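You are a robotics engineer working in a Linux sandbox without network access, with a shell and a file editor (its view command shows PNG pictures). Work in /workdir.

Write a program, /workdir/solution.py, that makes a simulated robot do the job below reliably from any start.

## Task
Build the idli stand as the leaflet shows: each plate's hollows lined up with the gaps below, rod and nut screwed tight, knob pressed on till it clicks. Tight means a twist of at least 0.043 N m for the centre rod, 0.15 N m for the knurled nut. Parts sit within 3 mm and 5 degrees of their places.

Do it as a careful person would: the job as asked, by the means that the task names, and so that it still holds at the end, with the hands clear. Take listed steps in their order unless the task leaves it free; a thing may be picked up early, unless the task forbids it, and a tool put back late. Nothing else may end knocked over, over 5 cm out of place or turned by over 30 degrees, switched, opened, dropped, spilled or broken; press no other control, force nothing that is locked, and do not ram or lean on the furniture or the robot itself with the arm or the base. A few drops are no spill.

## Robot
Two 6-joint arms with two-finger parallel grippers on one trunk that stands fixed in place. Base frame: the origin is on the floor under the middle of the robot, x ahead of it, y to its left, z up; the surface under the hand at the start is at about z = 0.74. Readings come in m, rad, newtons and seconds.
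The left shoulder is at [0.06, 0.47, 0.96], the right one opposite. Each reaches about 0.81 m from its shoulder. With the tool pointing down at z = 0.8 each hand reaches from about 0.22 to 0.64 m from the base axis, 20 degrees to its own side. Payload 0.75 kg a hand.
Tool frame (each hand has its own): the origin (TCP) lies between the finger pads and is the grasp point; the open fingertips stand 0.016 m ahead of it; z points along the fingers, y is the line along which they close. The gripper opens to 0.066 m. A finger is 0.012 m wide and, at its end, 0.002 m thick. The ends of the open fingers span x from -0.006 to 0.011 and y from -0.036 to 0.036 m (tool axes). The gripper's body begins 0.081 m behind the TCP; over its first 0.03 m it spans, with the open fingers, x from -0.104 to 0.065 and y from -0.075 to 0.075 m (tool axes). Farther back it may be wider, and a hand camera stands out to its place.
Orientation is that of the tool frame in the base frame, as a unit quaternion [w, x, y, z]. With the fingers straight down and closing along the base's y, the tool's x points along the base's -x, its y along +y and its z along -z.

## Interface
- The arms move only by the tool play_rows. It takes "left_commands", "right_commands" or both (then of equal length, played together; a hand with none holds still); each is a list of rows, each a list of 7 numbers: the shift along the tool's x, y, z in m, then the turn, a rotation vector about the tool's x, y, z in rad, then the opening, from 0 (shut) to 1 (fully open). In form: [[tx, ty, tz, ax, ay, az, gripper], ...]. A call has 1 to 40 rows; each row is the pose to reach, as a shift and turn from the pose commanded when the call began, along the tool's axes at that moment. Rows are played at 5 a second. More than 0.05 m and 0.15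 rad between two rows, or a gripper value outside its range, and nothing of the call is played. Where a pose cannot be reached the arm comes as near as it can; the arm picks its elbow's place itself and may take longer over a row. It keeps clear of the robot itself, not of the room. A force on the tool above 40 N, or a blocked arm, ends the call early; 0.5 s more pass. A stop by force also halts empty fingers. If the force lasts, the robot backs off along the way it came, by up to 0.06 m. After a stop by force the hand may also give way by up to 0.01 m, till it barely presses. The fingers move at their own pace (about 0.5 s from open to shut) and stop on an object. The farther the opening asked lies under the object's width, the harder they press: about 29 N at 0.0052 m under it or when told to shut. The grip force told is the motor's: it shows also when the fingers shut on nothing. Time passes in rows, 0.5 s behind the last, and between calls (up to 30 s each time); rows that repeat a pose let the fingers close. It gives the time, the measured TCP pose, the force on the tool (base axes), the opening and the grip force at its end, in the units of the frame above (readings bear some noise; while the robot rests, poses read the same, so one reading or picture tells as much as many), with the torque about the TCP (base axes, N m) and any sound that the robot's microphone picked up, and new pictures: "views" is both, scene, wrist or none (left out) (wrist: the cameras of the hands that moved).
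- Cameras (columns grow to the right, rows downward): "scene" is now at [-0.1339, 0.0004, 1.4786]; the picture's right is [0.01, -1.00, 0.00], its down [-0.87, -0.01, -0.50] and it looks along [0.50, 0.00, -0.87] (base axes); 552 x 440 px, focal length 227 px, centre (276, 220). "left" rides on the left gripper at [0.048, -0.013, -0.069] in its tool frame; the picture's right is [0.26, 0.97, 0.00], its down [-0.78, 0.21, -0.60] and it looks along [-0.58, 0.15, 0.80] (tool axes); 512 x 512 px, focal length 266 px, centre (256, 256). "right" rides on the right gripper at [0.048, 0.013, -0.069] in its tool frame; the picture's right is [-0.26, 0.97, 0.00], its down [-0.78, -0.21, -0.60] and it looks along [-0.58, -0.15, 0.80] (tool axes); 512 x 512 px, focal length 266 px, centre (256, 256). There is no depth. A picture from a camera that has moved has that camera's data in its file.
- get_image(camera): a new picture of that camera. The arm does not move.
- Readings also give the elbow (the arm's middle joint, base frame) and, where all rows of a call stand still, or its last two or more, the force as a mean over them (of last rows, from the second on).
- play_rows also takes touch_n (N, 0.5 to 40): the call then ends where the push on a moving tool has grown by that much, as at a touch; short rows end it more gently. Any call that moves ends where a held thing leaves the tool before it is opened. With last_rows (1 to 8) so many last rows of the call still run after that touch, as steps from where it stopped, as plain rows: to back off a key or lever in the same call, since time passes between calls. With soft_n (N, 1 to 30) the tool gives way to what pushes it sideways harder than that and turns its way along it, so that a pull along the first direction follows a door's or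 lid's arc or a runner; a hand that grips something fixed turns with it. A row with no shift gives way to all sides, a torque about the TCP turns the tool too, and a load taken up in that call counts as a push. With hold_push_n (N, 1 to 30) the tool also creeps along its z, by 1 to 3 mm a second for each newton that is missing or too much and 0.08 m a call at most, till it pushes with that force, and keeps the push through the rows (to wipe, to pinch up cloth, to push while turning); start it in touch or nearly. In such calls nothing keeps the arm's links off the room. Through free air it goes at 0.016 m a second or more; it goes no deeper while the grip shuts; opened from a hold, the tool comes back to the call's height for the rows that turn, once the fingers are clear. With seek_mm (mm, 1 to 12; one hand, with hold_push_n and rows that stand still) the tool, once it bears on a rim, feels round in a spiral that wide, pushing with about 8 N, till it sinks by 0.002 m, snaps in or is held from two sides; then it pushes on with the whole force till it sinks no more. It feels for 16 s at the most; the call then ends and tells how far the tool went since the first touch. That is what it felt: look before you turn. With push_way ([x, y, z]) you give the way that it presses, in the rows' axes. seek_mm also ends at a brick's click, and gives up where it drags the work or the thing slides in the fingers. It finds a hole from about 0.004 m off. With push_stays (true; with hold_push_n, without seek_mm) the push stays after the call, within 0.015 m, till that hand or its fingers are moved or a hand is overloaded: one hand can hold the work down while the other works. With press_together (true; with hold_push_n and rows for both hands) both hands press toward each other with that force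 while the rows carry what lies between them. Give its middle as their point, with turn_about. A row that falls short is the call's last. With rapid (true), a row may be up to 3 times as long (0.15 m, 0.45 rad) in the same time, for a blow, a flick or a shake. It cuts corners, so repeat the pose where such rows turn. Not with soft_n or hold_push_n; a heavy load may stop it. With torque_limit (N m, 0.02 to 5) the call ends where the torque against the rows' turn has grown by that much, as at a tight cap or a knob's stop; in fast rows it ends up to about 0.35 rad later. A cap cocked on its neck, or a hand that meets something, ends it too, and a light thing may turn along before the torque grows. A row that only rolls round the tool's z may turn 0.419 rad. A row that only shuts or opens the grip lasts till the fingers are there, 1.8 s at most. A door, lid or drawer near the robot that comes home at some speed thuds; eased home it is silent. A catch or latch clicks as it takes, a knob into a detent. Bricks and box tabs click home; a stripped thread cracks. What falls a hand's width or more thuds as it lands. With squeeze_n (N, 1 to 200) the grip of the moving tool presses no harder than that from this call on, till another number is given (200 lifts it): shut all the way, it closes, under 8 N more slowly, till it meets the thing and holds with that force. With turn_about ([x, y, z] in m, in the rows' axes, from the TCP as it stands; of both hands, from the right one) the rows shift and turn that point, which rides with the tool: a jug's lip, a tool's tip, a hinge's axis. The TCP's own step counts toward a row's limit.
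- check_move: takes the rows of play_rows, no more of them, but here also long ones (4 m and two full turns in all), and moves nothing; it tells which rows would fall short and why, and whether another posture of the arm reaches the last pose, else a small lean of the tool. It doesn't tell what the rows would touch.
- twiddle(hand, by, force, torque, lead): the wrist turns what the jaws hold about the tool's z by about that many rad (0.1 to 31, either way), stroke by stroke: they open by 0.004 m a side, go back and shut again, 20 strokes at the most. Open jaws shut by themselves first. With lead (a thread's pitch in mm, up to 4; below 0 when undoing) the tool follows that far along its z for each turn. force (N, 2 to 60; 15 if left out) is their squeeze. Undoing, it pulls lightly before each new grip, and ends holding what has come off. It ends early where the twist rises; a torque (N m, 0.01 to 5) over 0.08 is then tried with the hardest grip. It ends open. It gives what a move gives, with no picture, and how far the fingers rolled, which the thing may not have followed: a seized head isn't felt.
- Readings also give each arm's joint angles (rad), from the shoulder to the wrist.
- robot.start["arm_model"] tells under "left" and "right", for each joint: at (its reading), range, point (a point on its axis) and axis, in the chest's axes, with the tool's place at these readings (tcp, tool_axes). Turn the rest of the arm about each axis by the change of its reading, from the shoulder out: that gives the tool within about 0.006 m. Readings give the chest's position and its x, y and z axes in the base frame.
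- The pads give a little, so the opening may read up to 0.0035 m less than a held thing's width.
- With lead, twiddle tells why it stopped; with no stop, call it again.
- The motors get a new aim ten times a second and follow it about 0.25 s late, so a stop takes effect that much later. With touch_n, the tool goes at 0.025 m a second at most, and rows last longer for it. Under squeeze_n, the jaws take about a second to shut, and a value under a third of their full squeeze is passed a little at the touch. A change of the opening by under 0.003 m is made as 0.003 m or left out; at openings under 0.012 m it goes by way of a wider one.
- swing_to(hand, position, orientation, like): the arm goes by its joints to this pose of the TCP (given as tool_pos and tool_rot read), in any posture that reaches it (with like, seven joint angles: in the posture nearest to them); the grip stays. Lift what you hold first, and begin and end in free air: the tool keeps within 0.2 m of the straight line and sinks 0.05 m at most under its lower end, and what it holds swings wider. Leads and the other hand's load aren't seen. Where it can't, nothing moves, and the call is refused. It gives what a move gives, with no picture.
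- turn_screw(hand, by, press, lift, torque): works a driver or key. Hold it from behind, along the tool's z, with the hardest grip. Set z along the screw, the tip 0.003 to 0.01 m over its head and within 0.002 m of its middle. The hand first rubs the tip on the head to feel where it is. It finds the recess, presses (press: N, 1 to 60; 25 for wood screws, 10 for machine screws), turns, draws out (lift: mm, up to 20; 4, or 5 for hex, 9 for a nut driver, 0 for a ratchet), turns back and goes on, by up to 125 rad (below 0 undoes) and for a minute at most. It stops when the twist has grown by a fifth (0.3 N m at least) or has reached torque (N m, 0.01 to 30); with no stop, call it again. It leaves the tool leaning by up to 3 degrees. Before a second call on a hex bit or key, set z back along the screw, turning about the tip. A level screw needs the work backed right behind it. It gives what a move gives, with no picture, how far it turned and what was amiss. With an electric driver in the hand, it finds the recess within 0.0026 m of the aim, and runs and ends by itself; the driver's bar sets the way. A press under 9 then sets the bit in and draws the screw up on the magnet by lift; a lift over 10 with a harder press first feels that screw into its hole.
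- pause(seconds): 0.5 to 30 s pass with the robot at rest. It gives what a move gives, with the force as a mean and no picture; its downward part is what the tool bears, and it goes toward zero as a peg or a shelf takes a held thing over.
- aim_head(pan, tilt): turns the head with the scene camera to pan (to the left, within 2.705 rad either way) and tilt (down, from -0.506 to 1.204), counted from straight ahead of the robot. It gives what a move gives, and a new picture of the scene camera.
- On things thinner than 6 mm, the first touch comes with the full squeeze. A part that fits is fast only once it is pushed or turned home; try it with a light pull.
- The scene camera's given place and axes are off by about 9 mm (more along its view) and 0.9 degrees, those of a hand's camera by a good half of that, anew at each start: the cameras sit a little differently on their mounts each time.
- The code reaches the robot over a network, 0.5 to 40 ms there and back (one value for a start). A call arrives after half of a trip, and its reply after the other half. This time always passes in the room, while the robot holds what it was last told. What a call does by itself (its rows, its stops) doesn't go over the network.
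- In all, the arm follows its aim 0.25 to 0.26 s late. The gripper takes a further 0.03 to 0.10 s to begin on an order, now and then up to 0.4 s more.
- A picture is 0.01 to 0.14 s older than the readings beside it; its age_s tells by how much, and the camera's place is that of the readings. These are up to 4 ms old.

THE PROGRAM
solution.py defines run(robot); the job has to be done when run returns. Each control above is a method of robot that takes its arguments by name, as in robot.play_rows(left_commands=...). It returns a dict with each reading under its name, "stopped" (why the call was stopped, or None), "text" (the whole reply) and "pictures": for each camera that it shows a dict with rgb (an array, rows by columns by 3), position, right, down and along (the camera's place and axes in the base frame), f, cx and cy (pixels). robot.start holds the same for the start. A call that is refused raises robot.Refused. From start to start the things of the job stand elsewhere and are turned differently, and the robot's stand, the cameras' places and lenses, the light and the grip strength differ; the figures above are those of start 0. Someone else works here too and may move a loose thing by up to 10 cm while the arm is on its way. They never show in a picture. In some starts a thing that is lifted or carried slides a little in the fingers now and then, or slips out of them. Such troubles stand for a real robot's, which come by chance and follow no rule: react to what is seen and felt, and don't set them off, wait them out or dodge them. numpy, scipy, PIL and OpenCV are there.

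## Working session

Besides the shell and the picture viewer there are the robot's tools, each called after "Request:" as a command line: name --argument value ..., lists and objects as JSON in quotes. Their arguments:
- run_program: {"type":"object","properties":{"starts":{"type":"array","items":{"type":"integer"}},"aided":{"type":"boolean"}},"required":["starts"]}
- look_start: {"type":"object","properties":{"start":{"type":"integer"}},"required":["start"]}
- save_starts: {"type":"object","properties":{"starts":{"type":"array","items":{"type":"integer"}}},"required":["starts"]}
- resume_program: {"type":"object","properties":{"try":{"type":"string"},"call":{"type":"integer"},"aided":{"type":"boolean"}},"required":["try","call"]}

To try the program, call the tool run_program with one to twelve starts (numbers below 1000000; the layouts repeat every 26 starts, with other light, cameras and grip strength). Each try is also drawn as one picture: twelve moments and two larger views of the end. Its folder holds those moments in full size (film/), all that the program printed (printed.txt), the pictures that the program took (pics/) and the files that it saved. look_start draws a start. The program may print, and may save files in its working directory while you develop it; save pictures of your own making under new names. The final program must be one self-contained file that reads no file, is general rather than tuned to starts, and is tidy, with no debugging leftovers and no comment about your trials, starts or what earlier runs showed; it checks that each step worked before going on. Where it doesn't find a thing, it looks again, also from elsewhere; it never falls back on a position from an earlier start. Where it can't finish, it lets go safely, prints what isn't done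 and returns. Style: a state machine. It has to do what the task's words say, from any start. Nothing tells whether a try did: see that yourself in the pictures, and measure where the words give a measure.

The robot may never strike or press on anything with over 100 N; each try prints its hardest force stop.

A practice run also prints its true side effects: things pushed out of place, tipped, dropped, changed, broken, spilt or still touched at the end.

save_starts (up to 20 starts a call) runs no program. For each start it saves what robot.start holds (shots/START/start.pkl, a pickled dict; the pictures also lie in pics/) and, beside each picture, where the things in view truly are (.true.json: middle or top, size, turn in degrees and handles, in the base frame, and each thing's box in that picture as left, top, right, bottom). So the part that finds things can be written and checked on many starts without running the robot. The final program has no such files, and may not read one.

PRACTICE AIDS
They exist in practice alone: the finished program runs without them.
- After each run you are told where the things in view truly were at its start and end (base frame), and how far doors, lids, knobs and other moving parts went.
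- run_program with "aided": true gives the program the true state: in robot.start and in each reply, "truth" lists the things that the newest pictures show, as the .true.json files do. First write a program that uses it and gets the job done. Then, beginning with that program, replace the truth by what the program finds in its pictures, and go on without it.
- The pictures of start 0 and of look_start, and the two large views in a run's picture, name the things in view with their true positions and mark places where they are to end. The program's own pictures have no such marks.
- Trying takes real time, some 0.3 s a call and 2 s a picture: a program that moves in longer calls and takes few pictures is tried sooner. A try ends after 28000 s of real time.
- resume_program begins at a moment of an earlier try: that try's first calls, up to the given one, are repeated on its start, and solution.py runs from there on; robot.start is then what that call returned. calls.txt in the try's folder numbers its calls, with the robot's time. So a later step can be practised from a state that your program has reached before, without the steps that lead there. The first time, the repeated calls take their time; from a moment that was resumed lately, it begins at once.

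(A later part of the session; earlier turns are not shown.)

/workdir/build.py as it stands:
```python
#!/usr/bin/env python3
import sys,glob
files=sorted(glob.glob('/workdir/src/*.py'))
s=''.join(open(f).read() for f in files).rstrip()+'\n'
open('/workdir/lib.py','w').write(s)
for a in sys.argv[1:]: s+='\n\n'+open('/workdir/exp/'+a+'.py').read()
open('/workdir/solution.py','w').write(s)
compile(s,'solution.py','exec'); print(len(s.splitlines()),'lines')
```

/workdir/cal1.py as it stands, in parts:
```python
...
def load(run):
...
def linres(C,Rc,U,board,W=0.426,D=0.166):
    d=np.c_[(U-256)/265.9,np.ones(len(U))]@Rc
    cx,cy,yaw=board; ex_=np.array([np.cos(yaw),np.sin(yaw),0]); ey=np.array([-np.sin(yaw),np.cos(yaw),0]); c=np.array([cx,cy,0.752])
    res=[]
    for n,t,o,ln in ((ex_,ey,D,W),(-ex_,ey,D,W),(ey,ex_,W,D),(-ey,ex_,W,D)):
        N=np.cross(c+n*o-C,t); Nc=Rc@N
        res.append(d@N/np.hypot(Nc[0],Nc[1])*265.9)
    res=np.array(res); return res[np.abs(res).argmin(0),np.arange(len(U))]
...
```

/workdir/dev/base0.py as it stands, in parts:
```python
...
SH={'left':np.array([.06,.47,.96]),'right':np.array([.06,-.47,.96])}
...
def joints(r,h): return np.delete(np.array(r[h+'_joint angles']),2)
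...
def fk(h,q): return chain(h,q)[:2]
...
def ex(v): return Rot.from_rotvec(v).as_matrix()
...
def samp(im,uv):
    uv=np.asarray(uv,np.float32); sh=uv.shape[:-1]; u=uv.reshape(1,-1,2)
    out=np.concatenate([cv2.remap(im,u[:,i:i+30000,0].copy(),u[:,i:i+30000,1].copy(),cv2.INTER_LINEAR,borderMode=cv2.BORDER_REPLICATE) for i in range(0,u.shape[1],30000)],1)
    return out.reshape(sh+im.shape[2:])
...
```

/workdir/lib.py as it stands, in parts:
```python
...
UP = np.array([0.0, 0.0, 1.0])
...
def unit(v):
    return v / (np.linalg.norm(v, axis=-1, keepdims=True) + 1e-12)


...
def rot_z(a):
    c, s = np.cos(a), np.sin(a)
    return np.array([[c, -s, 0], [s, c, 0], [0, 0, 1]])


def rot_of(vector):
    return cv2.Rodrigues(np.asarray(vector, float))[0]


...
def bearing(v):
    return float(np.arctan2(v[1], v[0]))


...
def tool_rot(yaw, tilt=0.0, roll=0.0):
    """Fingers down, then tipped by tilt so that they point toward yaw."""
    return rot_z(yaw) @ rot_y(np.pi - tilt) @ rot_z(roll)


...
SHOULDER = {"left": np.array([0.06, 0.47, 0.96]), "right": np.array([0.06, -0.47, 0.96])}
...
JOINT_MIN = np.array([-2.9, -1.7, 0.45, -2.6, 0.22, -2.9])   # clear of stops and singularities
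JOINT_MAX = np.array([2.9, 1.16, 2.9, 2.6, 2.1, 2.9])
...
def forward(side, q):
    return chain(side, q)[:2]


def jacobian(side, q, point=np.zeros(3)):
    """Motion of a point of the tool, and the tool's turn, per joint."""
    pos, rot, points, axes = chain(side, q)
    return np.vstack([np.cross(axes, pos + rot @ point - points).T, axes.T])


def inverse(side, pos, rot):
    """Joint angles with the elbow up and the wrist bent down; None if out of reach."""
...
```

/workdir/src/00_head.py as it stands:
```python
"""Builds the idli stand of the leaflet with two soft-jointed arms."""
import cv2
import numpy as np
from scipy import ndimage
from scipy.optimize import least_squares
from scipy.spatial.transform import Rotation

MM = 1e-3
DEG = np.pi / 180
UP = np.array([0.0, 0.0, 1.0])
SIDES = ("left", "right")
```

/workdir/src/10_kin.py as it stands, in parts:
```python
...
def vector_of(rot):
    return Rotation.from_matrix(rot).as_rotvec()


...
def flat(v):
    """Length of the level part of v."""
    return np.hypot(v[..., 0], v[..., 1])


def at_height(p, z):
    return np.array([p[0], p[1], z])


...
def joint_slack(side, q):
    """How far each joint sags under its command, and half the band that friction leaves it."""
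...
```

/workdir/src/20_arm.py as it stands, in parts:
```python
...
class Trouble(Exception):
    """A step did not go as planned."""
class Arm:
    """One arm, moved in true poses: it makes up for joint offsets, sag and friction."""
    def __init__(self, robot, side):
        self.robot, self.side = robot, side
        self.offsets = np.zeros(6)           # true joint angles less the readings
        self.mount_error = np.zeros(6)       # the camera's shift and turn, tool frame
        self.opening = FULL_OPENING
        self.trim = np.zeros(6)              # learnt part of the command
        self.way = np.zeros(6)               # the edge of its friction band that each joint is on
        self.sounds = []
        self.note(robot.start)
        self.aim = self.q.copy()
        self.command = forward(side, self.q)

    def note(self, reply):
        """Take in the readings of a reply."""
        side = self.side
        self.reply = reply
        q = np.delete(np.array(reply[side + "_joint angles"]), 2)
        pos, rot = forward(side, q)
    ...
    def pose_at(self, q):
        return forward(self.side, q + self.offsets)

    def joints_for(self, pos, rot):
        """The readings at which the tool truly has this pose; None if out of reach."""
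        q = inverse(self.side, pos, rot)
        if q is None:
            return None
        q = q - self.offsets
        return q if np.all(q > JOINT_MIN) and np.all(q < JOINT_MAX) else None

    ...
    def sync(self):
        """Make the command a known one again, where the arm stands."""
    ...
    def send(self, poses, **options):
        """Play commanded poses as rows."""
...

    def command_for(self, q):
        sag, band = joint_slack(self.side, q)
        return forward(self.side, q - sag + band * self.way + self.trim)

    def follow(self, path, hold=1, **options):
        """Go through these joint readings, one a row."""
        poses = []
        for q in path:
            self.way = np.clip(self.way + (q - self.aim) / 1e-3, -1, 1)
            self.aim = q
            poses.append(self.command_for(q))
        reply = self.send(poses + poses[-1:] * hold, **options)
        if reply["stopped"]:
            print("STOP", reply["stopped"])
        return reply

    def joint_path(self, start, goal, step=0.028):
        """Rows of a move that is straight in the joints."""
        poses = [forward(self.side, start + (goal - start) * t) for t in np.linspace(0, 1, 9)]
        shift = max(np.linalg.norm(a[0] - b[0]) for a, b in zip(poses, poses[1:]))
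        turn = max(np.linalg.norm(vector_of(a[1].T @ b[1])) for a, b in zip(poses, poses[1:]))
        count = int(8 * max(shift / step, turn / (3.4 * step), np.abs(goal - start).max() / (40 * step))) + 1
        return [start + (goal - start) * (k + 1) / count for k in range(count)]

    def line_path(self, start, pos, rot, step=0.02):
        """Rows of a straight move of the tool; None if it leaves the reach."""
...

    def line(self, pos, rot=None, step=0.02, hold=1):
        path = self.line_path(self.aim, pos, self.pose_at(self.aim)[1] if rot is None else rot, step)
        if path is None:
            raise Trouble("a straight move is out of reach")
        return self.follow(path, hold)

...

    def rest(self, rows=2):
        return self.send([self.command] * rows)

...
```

View /workdir/view/a.png

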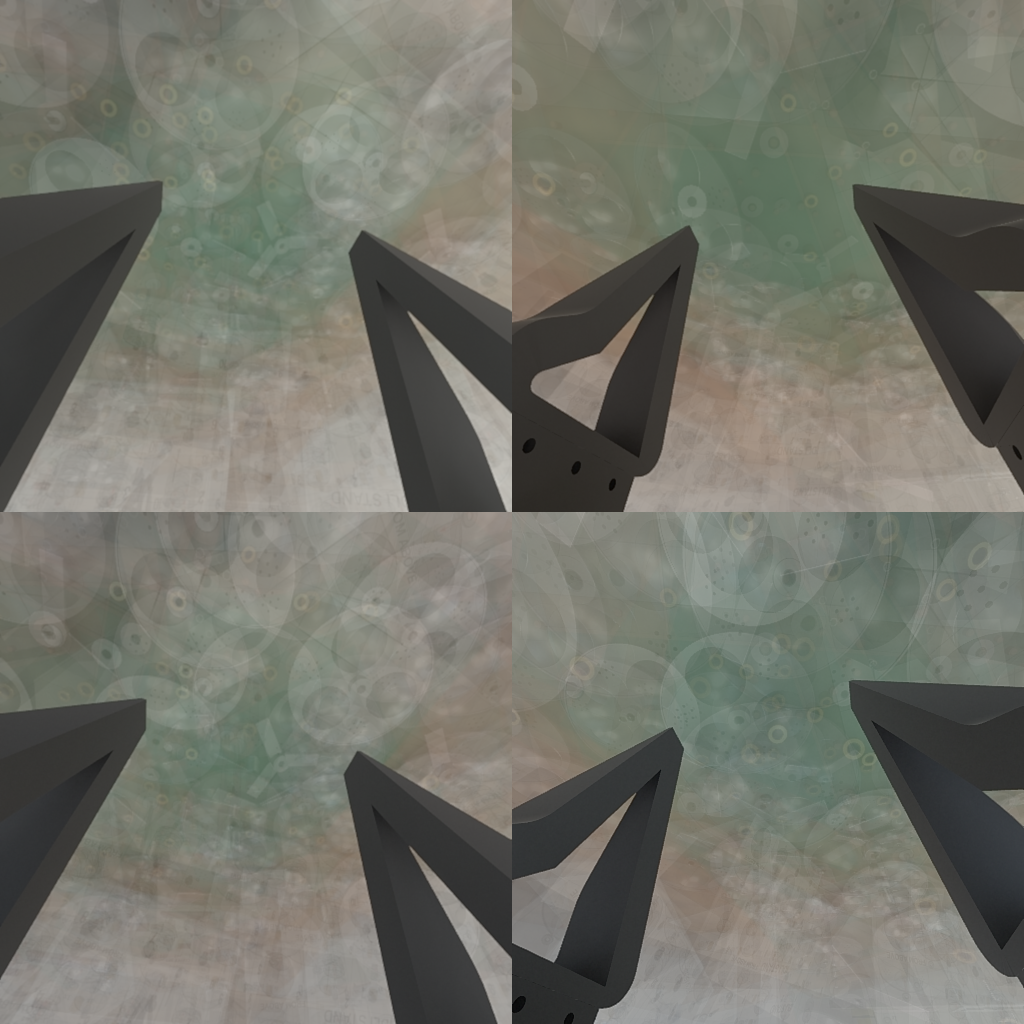

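```bash
cd /workdir && cat > design.py <<'E'
import numpy as np,cv2,pickle
exec(open('lib.py').read())
np.set_printoptions(precision=2,suppress=True,linewidth=160)
MP=np.array([.0478,.0128,-.0686]); MR=np.array([[-.256,.9667,0],[-.775,-.206,-.597],[-.577,-.153,.802]])
h='right'
mask=np.zeros((512,512),np.uint8)
for P in ([(0,310),(180,215),(195,245),(140,512),(0,512)],[(335,170),(512,190),(512,512),(480,500),(335,210)]): cv2.fillPoly(mask,[np.array(P)],1)
def cam(q,x):
    p,R=forward(h,q+x[:6]); return p+R@(MP+x[6:9]),MR@rot_of(x[9:12]).T@R.T
def proj(c,X):
    Y=(X-c[0])@c[1].T; return 256+266*Y[:,:2]/np.maximum(Y[:,2:],1e-3),Y[:,2]
def vis(c,X):
    u,z=proj(c,X); ok=(z>0.05)&(u.min(1)>8)&(u.max(1)<504); i=u.clip(0,511).astype(int); return ok&(mask[i[:,1],i[:,0]]==0)
def edges(b):
    X=[];T=[]
    for s in (-1,1):
        for y in np.arange(-.42,.42,.02): X.append([s*.166,y,0]);T.append([0,1,0])
        for x in np.arange(-.16,.16,.02): X.append([x,s*.426,0]);T.append([1,0,0])
    return np.array(X)+[b[0],b[1],.752],np.array(T,float)
boards=[(.44,-.1),(.54,-.1),(.44,.1),(.54,.1),(.49,0)]
def info(q,b):
    X,T=edges(b); c=cam(q,np.zeros(12)); ok=vis(c,X)&(np.linalg.norm(X-c[0],axis=1)<0.7); X,T=X[ok],T[ok]
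    if len(X)<3: return np.zeros((15,15))
    u=proj(c,X)[0]; t=unit(proj(c,X+T*1e-3)[0]-u); n=t[:,::-1]*[1,-1]; J=[]
    for k in range(15):
        x=np.zeros(15); x[k]=1e-5
        Xb=(X-[b[0],b[1],0])@rot_z(x[14]).T+[b[0]+x[12],b[1]+x[13],0]
        J.append(((proj(cam(q,x),Xb)[0]-u)*n).sum(1)/1e-5)
    J=np.array(J).T
    # per picture joint noise
    S=np.eye(len(X))*0.7**2+J[:,:6]@J[:,:6].T*0.0008**2
    return J.T@np.linalg.solve(S,J)
G=np.array([[x,y,z] for x,y,z in [(0,.036,.016),(0,-.036,.016),(-.104,0,-.095),(.065,0,-.075),(0,.075,-.081),(0,-.075,-.081)]])
rng=np.random.default_rng(0); C=[]
while len(C)<700:
    p=np.array([rng.uniform(.2,.65),-rng.uniform(-0.0,.6),rng.uniform(1.0,1.15)])
    R=tool_rot(bearing(p-SHOULDER[h])+rng.uniform(-1.6,1.6),rng.uniform(-0.7,0.7),rng.uniform(-2.5,2.5))
    q=inverse(h,p,R)
    if q is None or (q<JOINT_MIN+.15).any() or (q>JOINT_MAX-.15).any() or abs(q[3])>1.2 or abs(q[5])>2.3: continue
    if (p+G@R.T)[:,2].min()<0.995: continue
    c=cam(q,np.zeros(12))
    if c[1][2,2]>-0.6: continue
    I=[info(q,b) for b in boards]
    if min(np.trace(i) for i in I)==0: continue
    gx,gy=np.meshgrid(np.arange(.26,.78,.03),np.arange(-.6,.03,.03)); Pp=np.c_[gx.ravel(),gy.ravel(),np.full(gx.size,.76)]
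    d=c[0]-Pp; cov=vis(c,Pp)&(d[:,2]/np.linalg.norm(d,axis=1)>0.72)
    C.append((q,I,cov,p,R))
W=[]
while len(W)<40:
    p=np.array([rng.uniform(.3,.7),-rng.uniform(-0.0,.5),rng.uniform(.77,.95)])
    R=tool_rot(bearing(p-SHOULDER[h])+rng.uniform(-.7,.7),rng.uniform(0,0.85)); q=inverse(h,p,R)
    if q is None: continue
    J=np.zeros((3,15)); J[:,:6]=jacobian(h,q)[:3]; J[0,12]=J[1,13]=-1; J[:,14]=-np.cross(UP,p-[.49,0,0]); W.append(J)
W=np.vstack(W); Q=W.T@W/40
Q[6:9,6:9]+=np.eye(3)
prior=np.diag(1/np.array([.035]*6+[.005]*3+[.01]*3+[.02,.02,.02])**2)
def score(S):
    e=np.mean([np.sqrt(np.trace(Q@np.linalg.inv(prior+sum(C[i][1][b] for i in S)))) for b in range(5)])*1000
    n=sum(C[i][2].astype(int) for i in S); return e+2*(n<1).mean()+1*(n<2).mean()+.3*(n<3).mean(),e,(n<1).mean(),(n<2).mean()
for N in (6,8):
    S=list(range(N))
    for it in range(3):
        for k in range(N):
            S[k]=min(range(len(C)),key=lambda i:score(S[:k]+[i]+S[k+1:])[0])
    print(N,np.array(score(S)))
    for i in S: print(C[i][0].round(2).tolist(),C[i][3],C[i][4][:,2])
E
python3 design.py
```

```text
6 [2.51 2.28 0.01 0.09]
[0.63, 0.43, 1.08, 0.58, 1.5, 0.71] [ 0.4  -0.09  1.06] [-0.23  0.51 -0.83]
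[0.63, 0.45, 1.13, -0.11, 1.06, 2.16] [ 0.54 -0.15  1.03] [ 0.45  0.2  -0.87]
[0.03, -0.02, 1.66, 0.6, 1.76, 0.88] [ 0.36 -0.35  1.08] [-0.26  0.55 -0.79]
[1.21, -0.2, 1.95, -0.53, 1.62, -1.02] [ 0.25 -0.27  1.05] [ 0.4  -0.37 -0.84]
[0.03, 0.23, 1.24, -0.03, 1.19, -2.2] [ 0.58 -0.46  1.09] [ 0.46 -0.01 -0.89]
[0.29, 0.17, 1.13, -0.1, 1.77, 1.15] [ 0.46 -0.37  1.13] [ 0.09 -0.08 -0.99]
8 [2.14 2.03 0.   0.02]
[0.82, 0.34, 1.05, -0.04, 1.48, 2.19] [ 0.41 -0.11  1.09] [ 0.21  0.17 -0.96]
[0.68, 0.57, 0.73, 0.12, 1.74, -1.77] [ 0.45 -0.13  1.06] [ 0.    0.15 -0.99]
[0.01, 0.17, 1.25, 0.51, 1.46, 0.81] [ 0.51 -0.37  1.12] [ 0.24  0.49 -0.84]
[0.67, -0.07, 1.8, 0.5, 1.59, 1.0] [ 0.24 -0.21  1.04] [-0.42  0.27 -0.86]
[0.03, 0.23, 1.24, -0.03, 1.19, -2.2] [ 0.58 -0.46  1.09] [ 0.46 -0.01 -0.89]
[1.17, 0.11, 1.62, -0.64, 1.68, -0.48] [ 0.3  -0.2   1.05] [ 0.45 -0.45 -0.77]
[0.67, -0.04, 1.6, -0.43, 1.91, -1.43] [ 0.33 -0.36  1.09] [-0.01 -0.51 -0.86]
[0.06, 0.48, 0.82, 0.08, 1.92, 0.9] [ 0.52 -0.43  1.08] [-0.08  0.07 -0.99]
```

```bash
cd /workdir && cat > fing.py <<'E'
from cal1 import *
def lines(im):
    g=cv2.GaussianBlur(im.astype(np.float32).sum(-1),(0,0),0.7)
    m=(g<0.5*np.median(g[:200])).astype(np.uint8); m=cv2.morphologyEx(m,cv2.MORPH_OPEN,np.ones((3,3),np.uint8))
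    cs=sorted(cv2.findContours(m,cv2.RETR_EXTERNAL,cv2.CHAIN_APPROX_NONE)[0],key=cv2.contourArea)[-2:]
    out=[]
    for c in sorted(cs,key=lambda c:c[:,0,0].mean()):
        P=cv2.approxPolyDP(c,2.0,True)[:,0].astype(float); i=P[:,1].argmin()
        s=-1 if c[:,0,0].mean()<256 else 1
        a,b,d=P[i],P[(i+s)%len(P)],P[(i+2*s)%len(P)]
        d=b+(d-b)/np.linalg.norm(d-b)*150
        Ls=[]
        for p,q in ((a,b),(b,d)):
            t=(q-p)/np.linalg.norm(q-p); n=np.array([t[1],-t[0]])*-s
            X=p+(q-p)*np.linspace(.2,.8,12)[:,None]; o=np.arange(-5,5.01,.25)
            v=samp(g,X[:,None]+n*o[None,:,None]); gr=np.diff(v,axis=1).clip(0)**2
            e=X+n*((gr*(o[1:]+o[:-1])/2).sum(1)/gr.sum(1))[:,None]+.5
            Ls.append(e)
        out.append((a+.5,Ls))
    return out
RES=[]
for run in ('009_start0','009_start5','006_start0'):
    O=load(run)
    for h in SH:
        Oh=[o for o in O if o['h']==h]
        mc=np.mean([o['mc'] for o in Oh],0); mR=Rot.from_matrix([o['mR'] for o in Oh]).mean().as_matrix()
        def pose(o,x):
            p,R=fk(h,o['q']+x[:6]); return p+R@(mc+x[6:9]),(R@mR@ex(x[9:12])).T
        sig=np.array([.05]*6+[.01]*3+[.01]*3+[1e-6]*2)
        def f(y):
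            x=y*sig
            return np.concatenate([linres(*pose(o,x),o['U'],(0.495,0,0),.426+x[12],.166+x[13]) for o in Oh]+[y*3])
        y=np.zeros(14)
        for fs in (10,3,1): s=least_squares(f,y,loss='cauchy',f_scale=fs,max_nfev=30); y=s.x
        x=y*sig; C=mc+x[6:9]; Rc=(mR@ex(x[9:12])).T
        print(run,h,len(Oh),np.median(np.abs(s.fun)).round(2),np.degrees(x[:6]).round(2),(x[6:9]*1000).round(1),np.degrees(x[9:12]).round(2))
        im=np.mean([o['pic']['rgb'] for o in Oh],0)
        for sg,(a,(B,Cc)) in zip((-1,1),lines(im)):
            def bp(U):
                d=np.c_[(U-256)/265.9,np.ones(len(U))]@Rc; return (C+d*((sg*.033-C[1])/d[:,1:2]))*1000
            b=bp(B); c=bp(Cc); k=np.polyfit(c[:,2],c[:,0],1); kb=np.polyfit(b[:,0],b[:,2],1)
            print('   ',sg,'top',bp(a[None])[0].round(1),'tip z',b[:,2].mean().round(2),'x',b[[0,-1],0].round(1),'slope',kb[0].round(2),'C x@16',np.polyval(k,16).round(2),'slope',k[0].round(3),c[[0,-1],2].round())
E
python3 fing.py
```

```text
009_start0 left 14 0.15 [-0.79 -0.18  0.13  1.91  0.38  0.44] [-3.  -1.1  7.5] [-0.42  0.36  0.05]
    -1 top [  9.4 -33.   12.7] tip z 16.88 x [ 5.8 -0.6] slope -0.02 C x@16 -2.65 slope 0.085 [  2. -25.]
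    1 top [ 8.2 33.  14.5] tip z 15.26 x [ 6.  -0.1] slope 0.0 C x@16 -1.39 slope 0.225 [  2. -25.]
009_start0 right 14 0.29 [-1.19 -0.28  0.09  3.39  0.3  -2.33] [  6.    0.3 -11. ] [-0.2  -0.25 -0.12]
    -1 top [  8.6 -33.   14.7] tip z 15.21 x [6.8 2. ] slope 0.01 C x@16 3.46 slope 0.614 [  0. -27.]
    1 top [ 8.9 33.  15.3] tip z 17.13 x [ 6.2 -0.1] slope -0.06 C x@16 -1.82 slope 0.057 [ -2. -36.]
009_start5 left 14 0.19 [-0.47 -0.09 -0.16  1.46  0.28  0.86] [-2.8  3.1 13. ] [ 0.23 -0.53 -0.09]
    -1 top [ 12.2 -33.    7.9] tip z 12.18 x [11.7  9.4] slope -2.46 C x@16 -15.68 slope 1.617 [17. 12.]
    1 top [ 8.1 33.  15.5] tip z 15.66 x [6.1 0. ] slope -0.0 C x@16 -1.08 slope 0.214 [  3. -22.]
009_start5 right 14 0.2 [-0.28 -0.28  0.45  0.76 -0.61 -1.12] [-1.8  1.3 -6.5] [-0.29 -0.01 -0.04]
    -1 top [  8.3 -33.   14.3] tip z 14.74 x [6.5 1.2] slope -0.01 C x@16 -1.19 slope 0.219 [  0. -31.]
    1 top [ 9.7 33.  13.1] tip z 15.73 x [6.7 0.5] slope -0.03 C x@16 -1.29 slope 0.069 [ -2. -34.]
006_start0 left 22 0.22 [-0.7  -0.08 -0.2   1.86  0.66  0.59] [-3.1 -1.   8.2] [-0.42  0.32  0.05]
    -1 top [  8.6 -33.   14.2] tip z 16.52 x [ 5.9 -0.3] slope -0.1 C x@16 -2.26 slope 0.082 [  2. -24.]
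    1 top [ 7.8 33.  15.1] tip z 15.95 x [ 5.7 -0.2] slope 0.01 C x@16 -1.58 slope 0.225 [  2. -24.]
006_start0 right 22 0.31 [-1.14 -0.21 -0.07  3.33  0.32 -1.8 ] [  6.5   1.2 -10.6] [-0.18 -0.05 -0.58]
    -1 top [  7.7 -33.   17. ] tip z 17.58 x [5.9 0.9] slope -0.04 C x@16 -2.52 slope 0.203 [  2. -32.]
    1 top [11.8 33.  11.1] tip z 12.43 x [9.4 3.5] slope 0.0 C x@16 2.14 slope 0.049 [ -6. -38.]
```

```bash
cd /workdir && python3 - <<'E'
s=open('design.py').read()
s=s.replace("def score(S):","""FP=np.array([[3,33,16],[3,-33,16],[-10,35,-5],[-10,-35,-5]])*1e-3
def fproj(x):
    Y=(FP-MP-x[6:9])@(MR@rot_of(x[9:12]).T).T; return (266*Y[:,:2]/Y[:,2:]).ravel()
JF=np.array([(fproj(np.eye(15)[k]*1e-5)-fproj(np.zeros(15)))/1e-5 for k in range(15)]).T
prior=prior+JF.T@JF/np.array(1.0)**2
def score(S):""").replace("for N in (6,8)","for N in (7,9)").replace("rng.uniform(-0.7,0.7),rng.uniform(-2.5,2.5))","rng.uniform(-0.7,0.9),rng.uniform(-2.5,2.5))").replace("c[1][2,2]>-0.6","c[1][2,2]>-0.4").replace("len(C)<700","len(C)<1000")
open('design.py','w').write(s)
E
python3 design.py
```

```text
7 [1.84 1.8  0.   0.  ]
[0.27, 0.36, 1.11, -0.61, 1.65, -0.92] [ 0.53 -0.46  1.09] [ 0.16 -0.55 -0.82]
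[0.37, 0.5, 0.75, 0.53, 1.93, 0.5] [ 0.46 -0.22  1.11] [-0.24  0.41 -0.88]
[0.83, 0.23, 1.24, -0.06, 1.26, 2.2] [ 0.41 -0.11  1.09] [ 0.32  0.26 -0.91]
[-0.57, 0.21, 1.34, 0.73, 1.83, 0.6] [ 0.44 -0.56  1.1 ] [ 0.15  0.67 -0.73]
[0.55, 0.47, 0.95, -0.69, 1.91, -1.67] [ 0.5  -0.34  1.09] [ 0.13 -0.63 -0.77]
[0.82, 0.22, 1.35, -0.6, 1.18, -1.0] [ 0.48 -0.17  1.09] [ 0.64 -0.08 -0.76]
[-1.04, -0.75, 2.06, 0.6, 1.92, -0.53] [ 0.2  -0.5   1.13] [ 0.39  0.38 -0.84]
9 [1.73 1.72 0.   0.  ]
[0.18, 0.25, 1.4, 0.73, 1.29, 1.03] [ 0.5  -0.26  1.07] [ 0.11  0.67 -0.74]
[0.94, 0.15, 1.12, -0.21, 1.79, 1.77] [ 0.33 -0.17  1.14] [ 0.21 -0.06 -0.98]
[0.55, 0.47, 0.95, -0.69, 1.91, -1.67] [ 0.5  -0.34  1.09] [ 0.13 -0.63 -0.77]
[0.37, 0.5, 0.75, 0.53, 1.93, 0.5] [ 0.46 -0.22  1.11] [-0.24  0.41 -0.88]
[-0.12, 0.62, 0.8, -0.01, 1.74, -1.91] [ 0.57 -0.53  1.01] [-0.02 -0.01 -1.  ]
[1.33, -0.33, 2.15, -0.87, 1.14, -0.73] [ 0.27 -0.21  1.05] [ 0.74  0.08 -0.67]
[-0.57, 0.21, 1.34, 0.73, 1.83, 0.6] [ 0.44 -0.56  1.1 ] [ 0.15  0.67 -0.73]
[0.42, 0.54, 0.65, -0.04, 1.61, 0.49] [ 0.57 -0.25  1.11] [ 0.33  0.1  -0.94]
[0.57, -0.21, 2.03, -0.61, 1.65, -1.16] [ 0.32 -0.44  1.04] [ 0.08 -0.63 -0.77]
```

```bash
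cd /workdir && python3 - <<'E'
s=open('src/20_arm.py').read()
a=s.index('        self.trim = np.zeros(6)'); b=s.index('        self.sounds = []')
s=s[:a]+'''        self.trim = np.zeros((2, 6))         # learnt corrections to both edges of the friction band
        self.way = np.zeros(6)               # the edge that each joint is on, from -1 to 1
'''+s[b:]
s=s.replace('''        self.command = forward(side, self.q)

''','''        self.command = forward(side, self.q)
        camera = robot.start["pictures"][side]
        pos, rot = self.command
        self.mount = rot.T @ (camera["position"] - pos), camera_axes(camera) @ rot
        self.fingers = None                  # the pixels that the open fingers cover

''',1)
a=s.index('    def command_for'); b=s.index('    def joint_path')
s=s[:a]+'''    def command_for(self, q):
        sag, band = joint_slack(self.side, q)
        trim = (self.trim[0] * (1 - self.way) + self.trim[1] * (1 + self.way)) / 2
        return forward(self.side, q - sag + band * self.way + trim)

    def follow(self, path, hold=1, **options):
        """Go through these joint readings, one a row."""
        poses = []
        for q in path:
            self.way = np.clip(self.way + (q - self.aim) / 0.6e-3, -1, 1)
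            self.aim = q
            poses.append(self.command_for(q))
        reply = self.send(poses + poses[-1:] * hold, **options)
        if reply["stopped"]:
            print("STOP", reply["stopped"])
        return reply

    def learn(self):
        """After a move through free air: correct the band's edges by what the joints fell short."""
        miss = np.clip(self.aim - self.q, -0.015, 0.015)
        self.trim[0] += miss * (self.way < -0.99)
        self.trim[1] += miss * (self.way > 0.99)
        self.aim = self.q.copy()

'''+s[b:]
a=s.index('    def line('); b=s.index('    def rest')
s=s[:a]+'''    def line(self, pos, rot, step=0.02, hold=1, free=True, **options):
        path = self.line_path(self.aim, pos, rot, step)
        if path is None:
            raise Trouble("a straight move is out of reach")
        reply = self.follow(path, hold, **options)
        if free:
            self.learn()
        return reply

    def settle(self, pos, rot, within=(0.4 * MM, 0.4 * MM, 0.7 * MM), tries=6):
        """Bring the tool onto a pose by small steps, sparing reversals of the heavy joints."""
        within = np.asarray(within)
        for _ in range(tries):
            miss = pos - self.pos
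            if np.all(np.abs(miss) < within):
                break
            weight = np.r_[2 / within, [1 / (0.5 * DEG)] * 3]
            rows = jacobian(self.side, self.q + self.offsets) * weight[:, None]
            wanted = np.r_[miss, vector_of(rot @ self.rot.T)] * weight
            ease = np.full(6, 10e-3)
            band = joint_slack(self.side, self.q)[1]
            for _ in range(3):
                step = np.linalg.lstsq(np.vstack([rows, np.diag(1 / ease)]), np.r_[wanted, np.zeros(6)], rcond=None)[0]
                ease = np.where(step * self.way < 0, np.minimum(ease, 2e-5 / band), ease)
            moving = np.abs(step) > 0.25e-3
            turned = moving & (np.sign(step) != self.way)
            self.way = np.where(moving, np.sign(step), self.way)
            self.trim[(self.way > 0).astype(int), range(6)] -= 0.1 * band * self.way * turned
            self.aim = self.q + step * moving
            self.follow([self.aim])
            self.learn()
        return pos - self.pos

'''+s[b:]
s=s.rstrip()+'''

    def camera_at(self, q):
        pos, rot = self.pose_at(q)
        place, axes = self.camera_in_tool()
        return pos + rot @ place, axes @ rot.T

    def camera_in_tool(self):
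        return self.mount[0] + self.mount_error[:3], rot_of(self.mount_error[3:]) @ self.mount[1]

    def look(self):
        """Hold still and take a picture."""
        picture = self.send([self.command], views="wrist")["pictures"][self.side]
        view = View(picture, *self.camera_at(self.q))
        view.arm, view.q = self, self.q.copy()
        return view


'''
open('src/20_arm.py','w').write(s)
E
cat > src/15_view.py <<'E'
# ---------------------------------------------------------------- pictures

def camera_axes(picture):
    u, _, v = np.linalg.svd([picture["right"], picture["down"], picture["along"]])
    return u @ v


def sample(image, pixels):
    """The image's values at these pixel positions."""
    pixels = np.asarray(pixels, np.float32) - 0.5
    grid = pixels.reshape(-1, pixels.shape[-2], 2)
    values = cv2.remap(image, grid[..., 0], grid[..., 1], cv2.INTER_LINEAR, borderMode=cv2.BORDER_REPLICATE)
    return values.reshape(pixels.shape[:-1] + image.shape[2:])


def rising_edges(image, pixels, normals, reach):
    """Along each normal, the offset and the slope of the steepest rise."""
    steps = np.arange(-reach - 1, reach + 1.01, 0.5)
    values = sample(image, pixels[:, None] + normals[:, None] * steps[:, None])
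    slopes = values[:, 2:] - values[:, :-2]
    best = slopes[:, 1:-1].argmax(1) + 1
    before, peak, after = (slopes[np.arange(len(best)), best + k] for k in (-1, 0, 1))
    fraction = np.clip((before - after) / (2 * (before - 2 * peak + after) - 1e-9), -1, 1)
    return steps[best + 1] + 0.5 * fraction, peak


class View:
    """A picture and the pose of its camera."""

    def __init__(self, picture, pos, axes):
        self.rgb = picture["rgb"]
        self.f, self.centre = picture["f"], np.array([picture["cx"], picture["cy"]])
        self.pos, self.axes = pos, axes
        self.arm = self.q = None

    def project(self, points):
        local = (points - self.pos) @ self.axes.T
        return self.centre + self.f * local[..., :2] / np.maximum(local[..., 2:], 1e-3)

    def rays(self, pixels):
        level = (np.asarray(pixels) - self.centre) / self.f
        return level @ self.axes[:2] + self.axes[2]

    def at_level(self, pixels, z):
        """Where the rays through these pixels meet the height z."""
        rays = self.rays(pixels)
        return self.pos + rays * (z - self.pos[2]) / np.minimum(rays[..., 2:], -1e-3)


E
cat > src/30_calib.py <<'E'
# ------------------------------------------------------------- calibration

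TABLE_Z, BOARD_Z = 0.740, 0.752
FELT_HALF = np.array([0.166, 0.426])
PARKED = np.array([-0.15, -0.6, 2.0, 0.0, 1.5, 0.0])
SURVEY = np.array([[-0.57, 0.21, 1.34, 0.73, 1.83, 0.60], [0.37, 0.50, 0.75, 0.53, 1.93, 0.50],
                   [0.83, 0.23, 1.24, -0.06, 1.26, 2.20], [0.67, -0.07, 1.80, 0.50, 1.59, 1.00],
                   [0.82, 0.22, 1.35, -0.60, 1.18, -1.00], [0.55, 0.47, 0.95, -0.69, 1.91, -1.67],
                   [0.03, 0.23, 1.24, -0.03, 1.19, -2.20], [0.27, 0.36, 1.11, -0.61, 1.65, -0.92]])


def greenness(rgb):
    smooth = cv2.GaussianBlur(rgb.astype(np.float32), (0, 0), 0.8)
    return smooth, (smooth[..., 1] - smooth[..., 0]) / (smooth[..., 1] + smooth[..., 0] + 10)


def felt_edges(rgb):
    """Pixels where the green felt ends on wood."""
    smooth, green = greenness(rgb)
    mask = cv2.morphologyEx((green > 0.02).astype(np.uint8), cv2.MORPH_OPEN, np.ones((3, 3), np.uint8))
    outlines = [c[:, 0] for c in cv2.findContours(mask, cv2.RETR_EXTERNAL, cv2.CHAIN_APPROX_NONE)[0] if len(c) > 60]
    if not outlines:
        return np.zeros((0, 2))
    pixels = np.concatenate(outlines)[::4] + 0.5
    soft = cv2.GaussianBlur(green, (0, 0), 1.5)
    normals = -unit(sample(np.dstack(np.gradient(soft)[::-1]), pixels))
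    across = pixels[:, None] + normals[:, None] * np.arange(-4, 5)[:, None]
    shade = sample(green, across)
    good = ((shade[:, 0] > 0.06) & (shade[:, -1] < -0.06) & (sample(smooth.sum(2), across).min(1) > 70)
            & (pixels.min(1) > 6) & np.all(pixels < np.array(rgb.shape[1::-1]) - 6, axis=1))
    offsets, _ = rising_edges(smooth[..., 0] - smooth[..., 1], pixels, normals, 2.5)
    return (pixels + normals * offsets[:, None])[good]


def felt_misses(view, pixels, board):
    """How far, in pixels, each point lies from the nearest of the felt's four edges."""
    rays, axes, middle = view.rays(pixels), rot_z(board[2]).T, at_height(board, BOARD_Z)
    planes = np.array([np.cross(middle + sign * FELT_HALF[k] * axes[k] - view.pos, axes[1 - k])
                       for k in (0, 1) for sign in (-1, 1)])
    misses = rays @ planes.T * view.f / flat(planes @ view.axes.T)
    return misses[np.arange(len(rays)), np.abs(misses).argmin(1)]


def find_board(view):
    """The board's rough place (x, y, turn) in the scene picture; None if it doesn't show."""
    smooth, green = greenness(view.rgb)
    mask = (green > 0.08) & (smooth[..., 1] > smooth[..., 2])
    points = view.at_level(np.argwhere(ndimage.binary_opening(mask))[:, ::-1] + 0.5, BOARD_Z)
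    points = points[(np.abs(points[:, 0] - 0.5) < 0.35) & (np.abs(points[:, 1]) < 0.7)]
    if len(points) < 500:
        return None
    return np.r_[np.percentile(points[:, :2], [1, 99], axis=0).mean(0), 0.0]


def finger_edges():
    """Points on the outline of the open fingers, with a second point along the edge for each."""
    points, ahead = [], []
    for side in (-1, 1):
        corner = np.array([-1.7, 33 * side, 16.0])
        for direction, places in (([1, 0, 0], (2, 3.5, 5, 6.5)), ([-0.39, 0.115 * side, -1], (6, 12, 18, 24))):
            points += [corner + np.array(direction) * t for t in places]
            ahead += [corner + np.array(direction) * (t + 1) for t in places]
    return np.array(points) * MM, np.array(ahead) * MM


def calibrate(views, board):
    """Fit joint offsets, camera mounts and the board's place to the felt's edges and the fingers."""
    arms = list({view.arm.side: view.arm for view in views}.values())
    edges = [felt_edges(view.rgb) for view in views]
    spread = np.r_[np.tile([0.04] * 6 + [0.008] * 3 + [0.01] * 3, len(arms)), 0.03, 0.03, 0.02]
    points, ahead = finger_edges()
    seen = {}

    def hand_view(arm):
        view = copy.copy(next(v for v in views if v.arm is arm))
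        view.pos, view.axes = arm.camera_in_tool()
        return view

    def misses(x):
        x = x * spread
        for k, arm in enumerate(arms):
            arm.offsets, arm.mount_error = x[12 * k:12 * k + 6], x[12 * k + 6:12 * k + 12]
        result = [2 * x / spread]
        for view, pixels in zip(views, edges):
            view.pos, view.axes = view.arm.camera_at(view.q)
            result.append(felt_misses(view, pixels, board + x[-3:]))
        for arm, (pixels, normals) in seen.items():
            result.append(((hand_view(arm).project(points) - pixels) * normals).sum(1))
        return np.concatenate(result)

    x = np.zeros(len(spread))
    for scale in (10, 3, 1):
        x = least_squares(misses, x, loss="cauchy", f_scale=scale, max_nfev=12).x
    misses(x)
    for arm in arms:
        mean = np.mean([view.rgb.sum(2) for view in views if view.arm is arm], axis=0).astype(np.float32)
        view = hand_view(arm)
        pixels = view.project(points)
        normals = unit(view.project(ahead) - pixels)[:, ::-1] * [1, -1]
        inner = view.project(points * [0, 1, 0] + [0.004, 0, 0.006])
        normals *= np.sign(((pixels - inner) * normals).sum(1))[:, None]
        offsets, _ = rising_edges(cv2.GaussianBlur(mean, (0, 0), 1), pixels, normals, 12)
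        seen[arm] = pixels + normals * offsets[:, None], normals
    for scale in (3, 1):
        x = least_squares(misses, x, loss="cauchy", f_scale=scale, max_nfev=12).x
    miss = misses(x)
    print("cal", np.median(np.abs(miss)).round(2), miss[-32:].reshape(8, 4).mean(1).round(1))
    for arm in arms:
        arm.note(arm.reply)
    return board + (x * spread)[-3:], float(np.median(np.abs(miss)))


E
sed -i 's/^import cv2/import copy\n\nimport cv2/' src/00_head.py
cat > exp/common.py <<'E'
import pickle
np.set_printoptions(precision=2,suppress=True,linewidth=170)
LOGV=[]
def keep(tag,v):
    LOGV.append(dict(tag=tag,side=v.arm.side,q=v.q,pos=v.pos,axes=v.axes,rgb=v.rgb,f=v.f,tool=v.arm.pose_at(v.q),gap=v.arm.gap)); return v
def dump(**kw): pickle.dump(dict(views=LOGV,**kw),open('log.pkl','wb'))
def survey(robot):
    A={h:Arm(robot,h) for h in SIDES}
    for a in A.values(): a.sync()
    for a in A.values(): a.follow(a.joint_path(a.aim,PARKED))
    r=robot.get_image(camera='scene'); pic=r['pictures']['scene']
    board=find_board(View(pic,np.array(pic['position']),camera_axes(pic))); b0=board
    V=[]
    for a in A.values():
        for q in SURVEY: a.follow(a.joint_path(a.aim,q)); V.append(a.look())
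        a.follow(a.joint_path(a.aim,PARKED))
    board,res=calibrate(V,board)
    for v in V: keep('survey',v)
    print('board',b0*1000,board*1000)
    for a in A.values(): print(a.side,a.offsets/DEG,a.mount_error[:3]/MM,a.mount_error[3:]/DEG)
    return A,board,r.get('truth')
def truth_of(T,name): return [t for t in T if name in t['name']]
def raised(a,q,z):
    p,R=a.pose_at(q); p=at_height(p,max(z,p[2]))
    for k in range(30):
        r=a.joints_for(p,R)
        if r is not None: return r
        p=p-0.01*unit(at_height(p-SHOULDER[a.side],0))
    raise Trouble('raise')
def goto(a,p,R,z=1.02):
    q=a.joints_for(p,R)
    if q is None: raise Trouble('reach')
    u=raised(a,a.aim,z); v=raised(a,q,z)
    path=(a.line_path(a.aim,*a.pose_at(u),step=.028) or a.joint_path(a.aim,u))+a.joint_path(u,v)+(a.line_path(v,p,R,step=.028) or a.joint_path(v,q))
    a.trim[:]=0; a.follow(path); a.learn()
def park(a):
    u=raised(a,a.aim,1.02); a.follow((a.line_path(a.aim,*a.pose_at(u),step=.028) or a.joint_path(a.aim,u))+a.joint_path(u,PARKED))
def azim(a,p): return bearing(p-SHOULDER[a.side])
E
cat > exp/close.py <<'E'
def run(robot):
    A,board,T=survey(robot)
    def shots(side,name,c,top,poses):
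        a=A[side]
        for dyaw,tilt,d in poses:
            R=tool_rot(azim(a,c)+dyaw,tilt); p=at_height(c,top)-R[:,2]*d
            if a.joints_for(p,R) is None: print('no reach',name,tilt); continue
            goto(a,p,R); e0=(p-a.pos)/MM; t=a.reply['clock']; e=a.settle(p,R)/MM; n=(a.reply['clock']-t)/.9
            keep(name,a.look()); print(name,e0,e,round(n))
    c=np.array(truth_of(T,'rod')[0]['centre'])
    shots('left','rodtop',c,.935,[(0,0,.045),(0.5,.8,.04),(-0.5,.8,.03)])
    shots('left','rodlow',c-[.03,-.03,0],.81,[(0,.9-.25,.03)])
    shots('left','sleeve',np.array([.439,.229,0]),.76,[(0,0,.04),(.5,.6,.04)])
    shots('left','plate',np.array([.581,.35,0]),.775,[(0,0.2,.09),(0,0.2,.035),(.5,.7,.045)])
    shots('left','foot',np.array([.522,0,0]),.775,[(.4,0.5,.05),(.5,.7,.045)])
    park(A['left'])
    shots('right','foot',np.array([.522,0,0]),.775,[(0,0.4,.07)])
    shots('right','washer',np.array([.495,-.135,0]),.763,[(0,0.1,.04),(-.5,.7,.04)])
    shots('right','nut',np.array([.418,.025,0]),.763,[(0,0.2,.04),(-.5,.7,.04)])
    shots('right','knob',np.array([.675,-.134,0]),.763,[(0,0.6,.04),(-.3,.7,.04)])
    park(A['right'])
    dump()
E
./build.py common close
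```

```text
549 lines
```

Request:
run_program --starts '[0]' --aided true

```text
start 0: the program ran to its end; ended at 303 s after 159 calls; force stops 0; side effects: none; picture: runs/011_start0/film.png
truly, at the start (base frame, m): three-legged stand foot middle [0.522, 0.0, 0.766], turned -90.0 degrees; idli plate middle [0.581, 0.35, 0.764], turned -80.0 degrees; spacer sleeve middle [0.439, 0.229, 0.759], turned 120.0 degrees; idli plate middle [0.387, 0.417, 0.762], turned -154.0 degrees; spacer sleeve middle [0.371, 0.175, 0.759], turned -36.0 degrees; idli plate middle [0.582, 0.167, 0.764], turned -172.0 degrees; spacer sleeve middle [0.343, -0.117, 0.759], turned -90.0 degrees; idli plate middle [0.667, -0.344, 0.762], turned -83.0 degrees; spacer sleeve middle [0.315, 0.06, 0.747], turned 15.0 degrees; idli plate middle [0.39, -0.419, 0.762], turned -24.0 degrees; spacer sleeve middle [0.367, -0.012, 0.759], turned -143.0 degrees; wide washer middle [0.495, -0.135, 0.763], turned -90.0 degrees; centre rod middle [0.395, 0.125, 0.845], turned -90.0 degrees; knurled nut middle [0.418, 0.025, 0.758], turned -167.0 degrees; black lifting knob middle [0.675, -0.134, 0.753], turned -150.0 degrees; green work board middle [0.495, 0.0, 0.755], turned -90.0 degrees
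truly, at the end (base frame, m): three-legged stand foot middle [0.522, 0.0, 0.766], turned -90.0 degrees; idli plate middle [0.581, 0.35, 0.764], turned -80.0 degrees; idli plate middle [0.387, 0.417, 0.762], turned -153.0 degrees; idli plate middle [0.582, 0.167, 0.764], turned -172.0 degrees; idli plate middle [0.667, -0.344, 0.762], turned -83.0 degrees; idli plate middle [0.39, -0.419, 0.762], turned -24.0 degrees; centre rod middle [0.395, 0.125, 0.845], turned -90.0 degrees; knurled nut middle [0.418, 0.025, 0.758], turned -167.0 degrees; black lifting knob middle [0.675, -0.134, 0.753], turned -150.0 degrees
cal 0.24 [-0.2  0.3  1.6  3.4  1.2  1.2 -0.2  0.5]
board [498.09 -32.77   0.  ] [494.23   1.67   2.4 ]
left [-0.94 -0.25  0.15  2.02  0.53  0.53] [-2.2  -0.46  7.87] [ 0.48 -0.36 -0.13]
right [-1.12 -0.44  0.3   3.42  0.04 -2.03] [  6.64   0.14 -11.42] [0.06 0.08 0.39]
rodtop [-0.13  2.38 -1.48] [ 0.74 -0.32 -0.14] 6
rodtop [ 0.12 -0.49  0.01] [-0.17 -0.23 -0.2 ] 3
rodtop [-1.2  -0.49 -1.05] [0.3  0.37 0.65] 5
no reach rodlow 0.65
sleeve [-2.63 -0.79 -1.13] [ 0.4  -0.26  0.12] 6
sleeve [-0.11  1.27 -0.81] [-0.32 -0.3   0.37] 2
plate [-0.22 -2.44  1.26] [ 0.   -1.36 -0.05] 6
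plate [ 0.4  -0.4   0.76] [ 0.21  0.37 -0.33] 4
plate [-0.55  0.83 -0.51] [ 0.26 -0.22  0.08] 4
foot [2.42 1.08 0.94] [-0.37 -0.47  0.16] 6
foot [-0.85  0.38 -0.27] [-0.26 -1.16  0.59] 6
foot [-0.07 -2.09 -0.74] [-0.56  0.26  0.87] 6
washer [-1.56  1.7  -0.19] [ 0.83 -0.68  0.87] 6
washer [-0.09 -3.75 -0.6 ] [-0.76 -0.18 -0.39] 6
nut [1.86 0.77 1.54] [ 1.12 -0.02  0.72] 7
nut [-0.18 -3.02 -0.59] [-0.34 -0.23  0.1 ] 1
knob [-0.7   2.67  0.12] [-0.36 -0.37 -0.62] 5
knob [ 0.67 -0.74  1.22] [0.13 0.18 0.13] 6
```

```bash
cd /workdir && cat > v.py <<'E'
#!/usr/bin/env python3
# v.py RUN scale cols crop(x0,y0,x1,y1|-) sel...   sel = tag or index
import sys,pickle,cv2,numpy as np,glob
L=pickle.load(open(glob.glob('runs/'+sys.argv[1]+'*/log.pkl')[0],'rb'))['views']
sc,cols=float(sys.argv[2]),int(sys.argv[3]); crop=None if sys.argv[4]=='-' else list(map(int,sys.argv[4].split(',')))
ims=[]
for i,v in enumerate(L):
    if v['tag'] in sys.argv[5:] or str(i) in sys.argv[5:]:
        im=v['rgb'][...,::-1]
        if crop: im=im[crop[1]:crop[3],crop[0]:crop[2]]
        im=cv2.resize((255*(im/255.)**.75).astype(np.uint8)[::-1,::-1].copy(),None,fx=sc,fy=sc,interpolation=cv2.INTER_CUBIC if sc>1 else cv2.INTER_AREA)
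        cv2.putText(im,f"{i} {v['tag']}",(3,12),0,.45,(0,255,255),1); ims.append(im)
H,W=ims[0].shape[:2]; M=np.zeros(((len(ims)+cols-1)//cols*H,min(cols,len(ims))*W,3),np.uint8)
for k,i in enumerate(ims): M[k//cols*H:k//cols*H+H,k%cols*W:k%cols*W+W]=i
cv2.imwrite('view/a.png',M)
E
chmod +x v.py; ./v.py 011 1.5 4 130,50,390,270 rodtop sleeve plate foot washer nut knob
```

```text
(no output)
```

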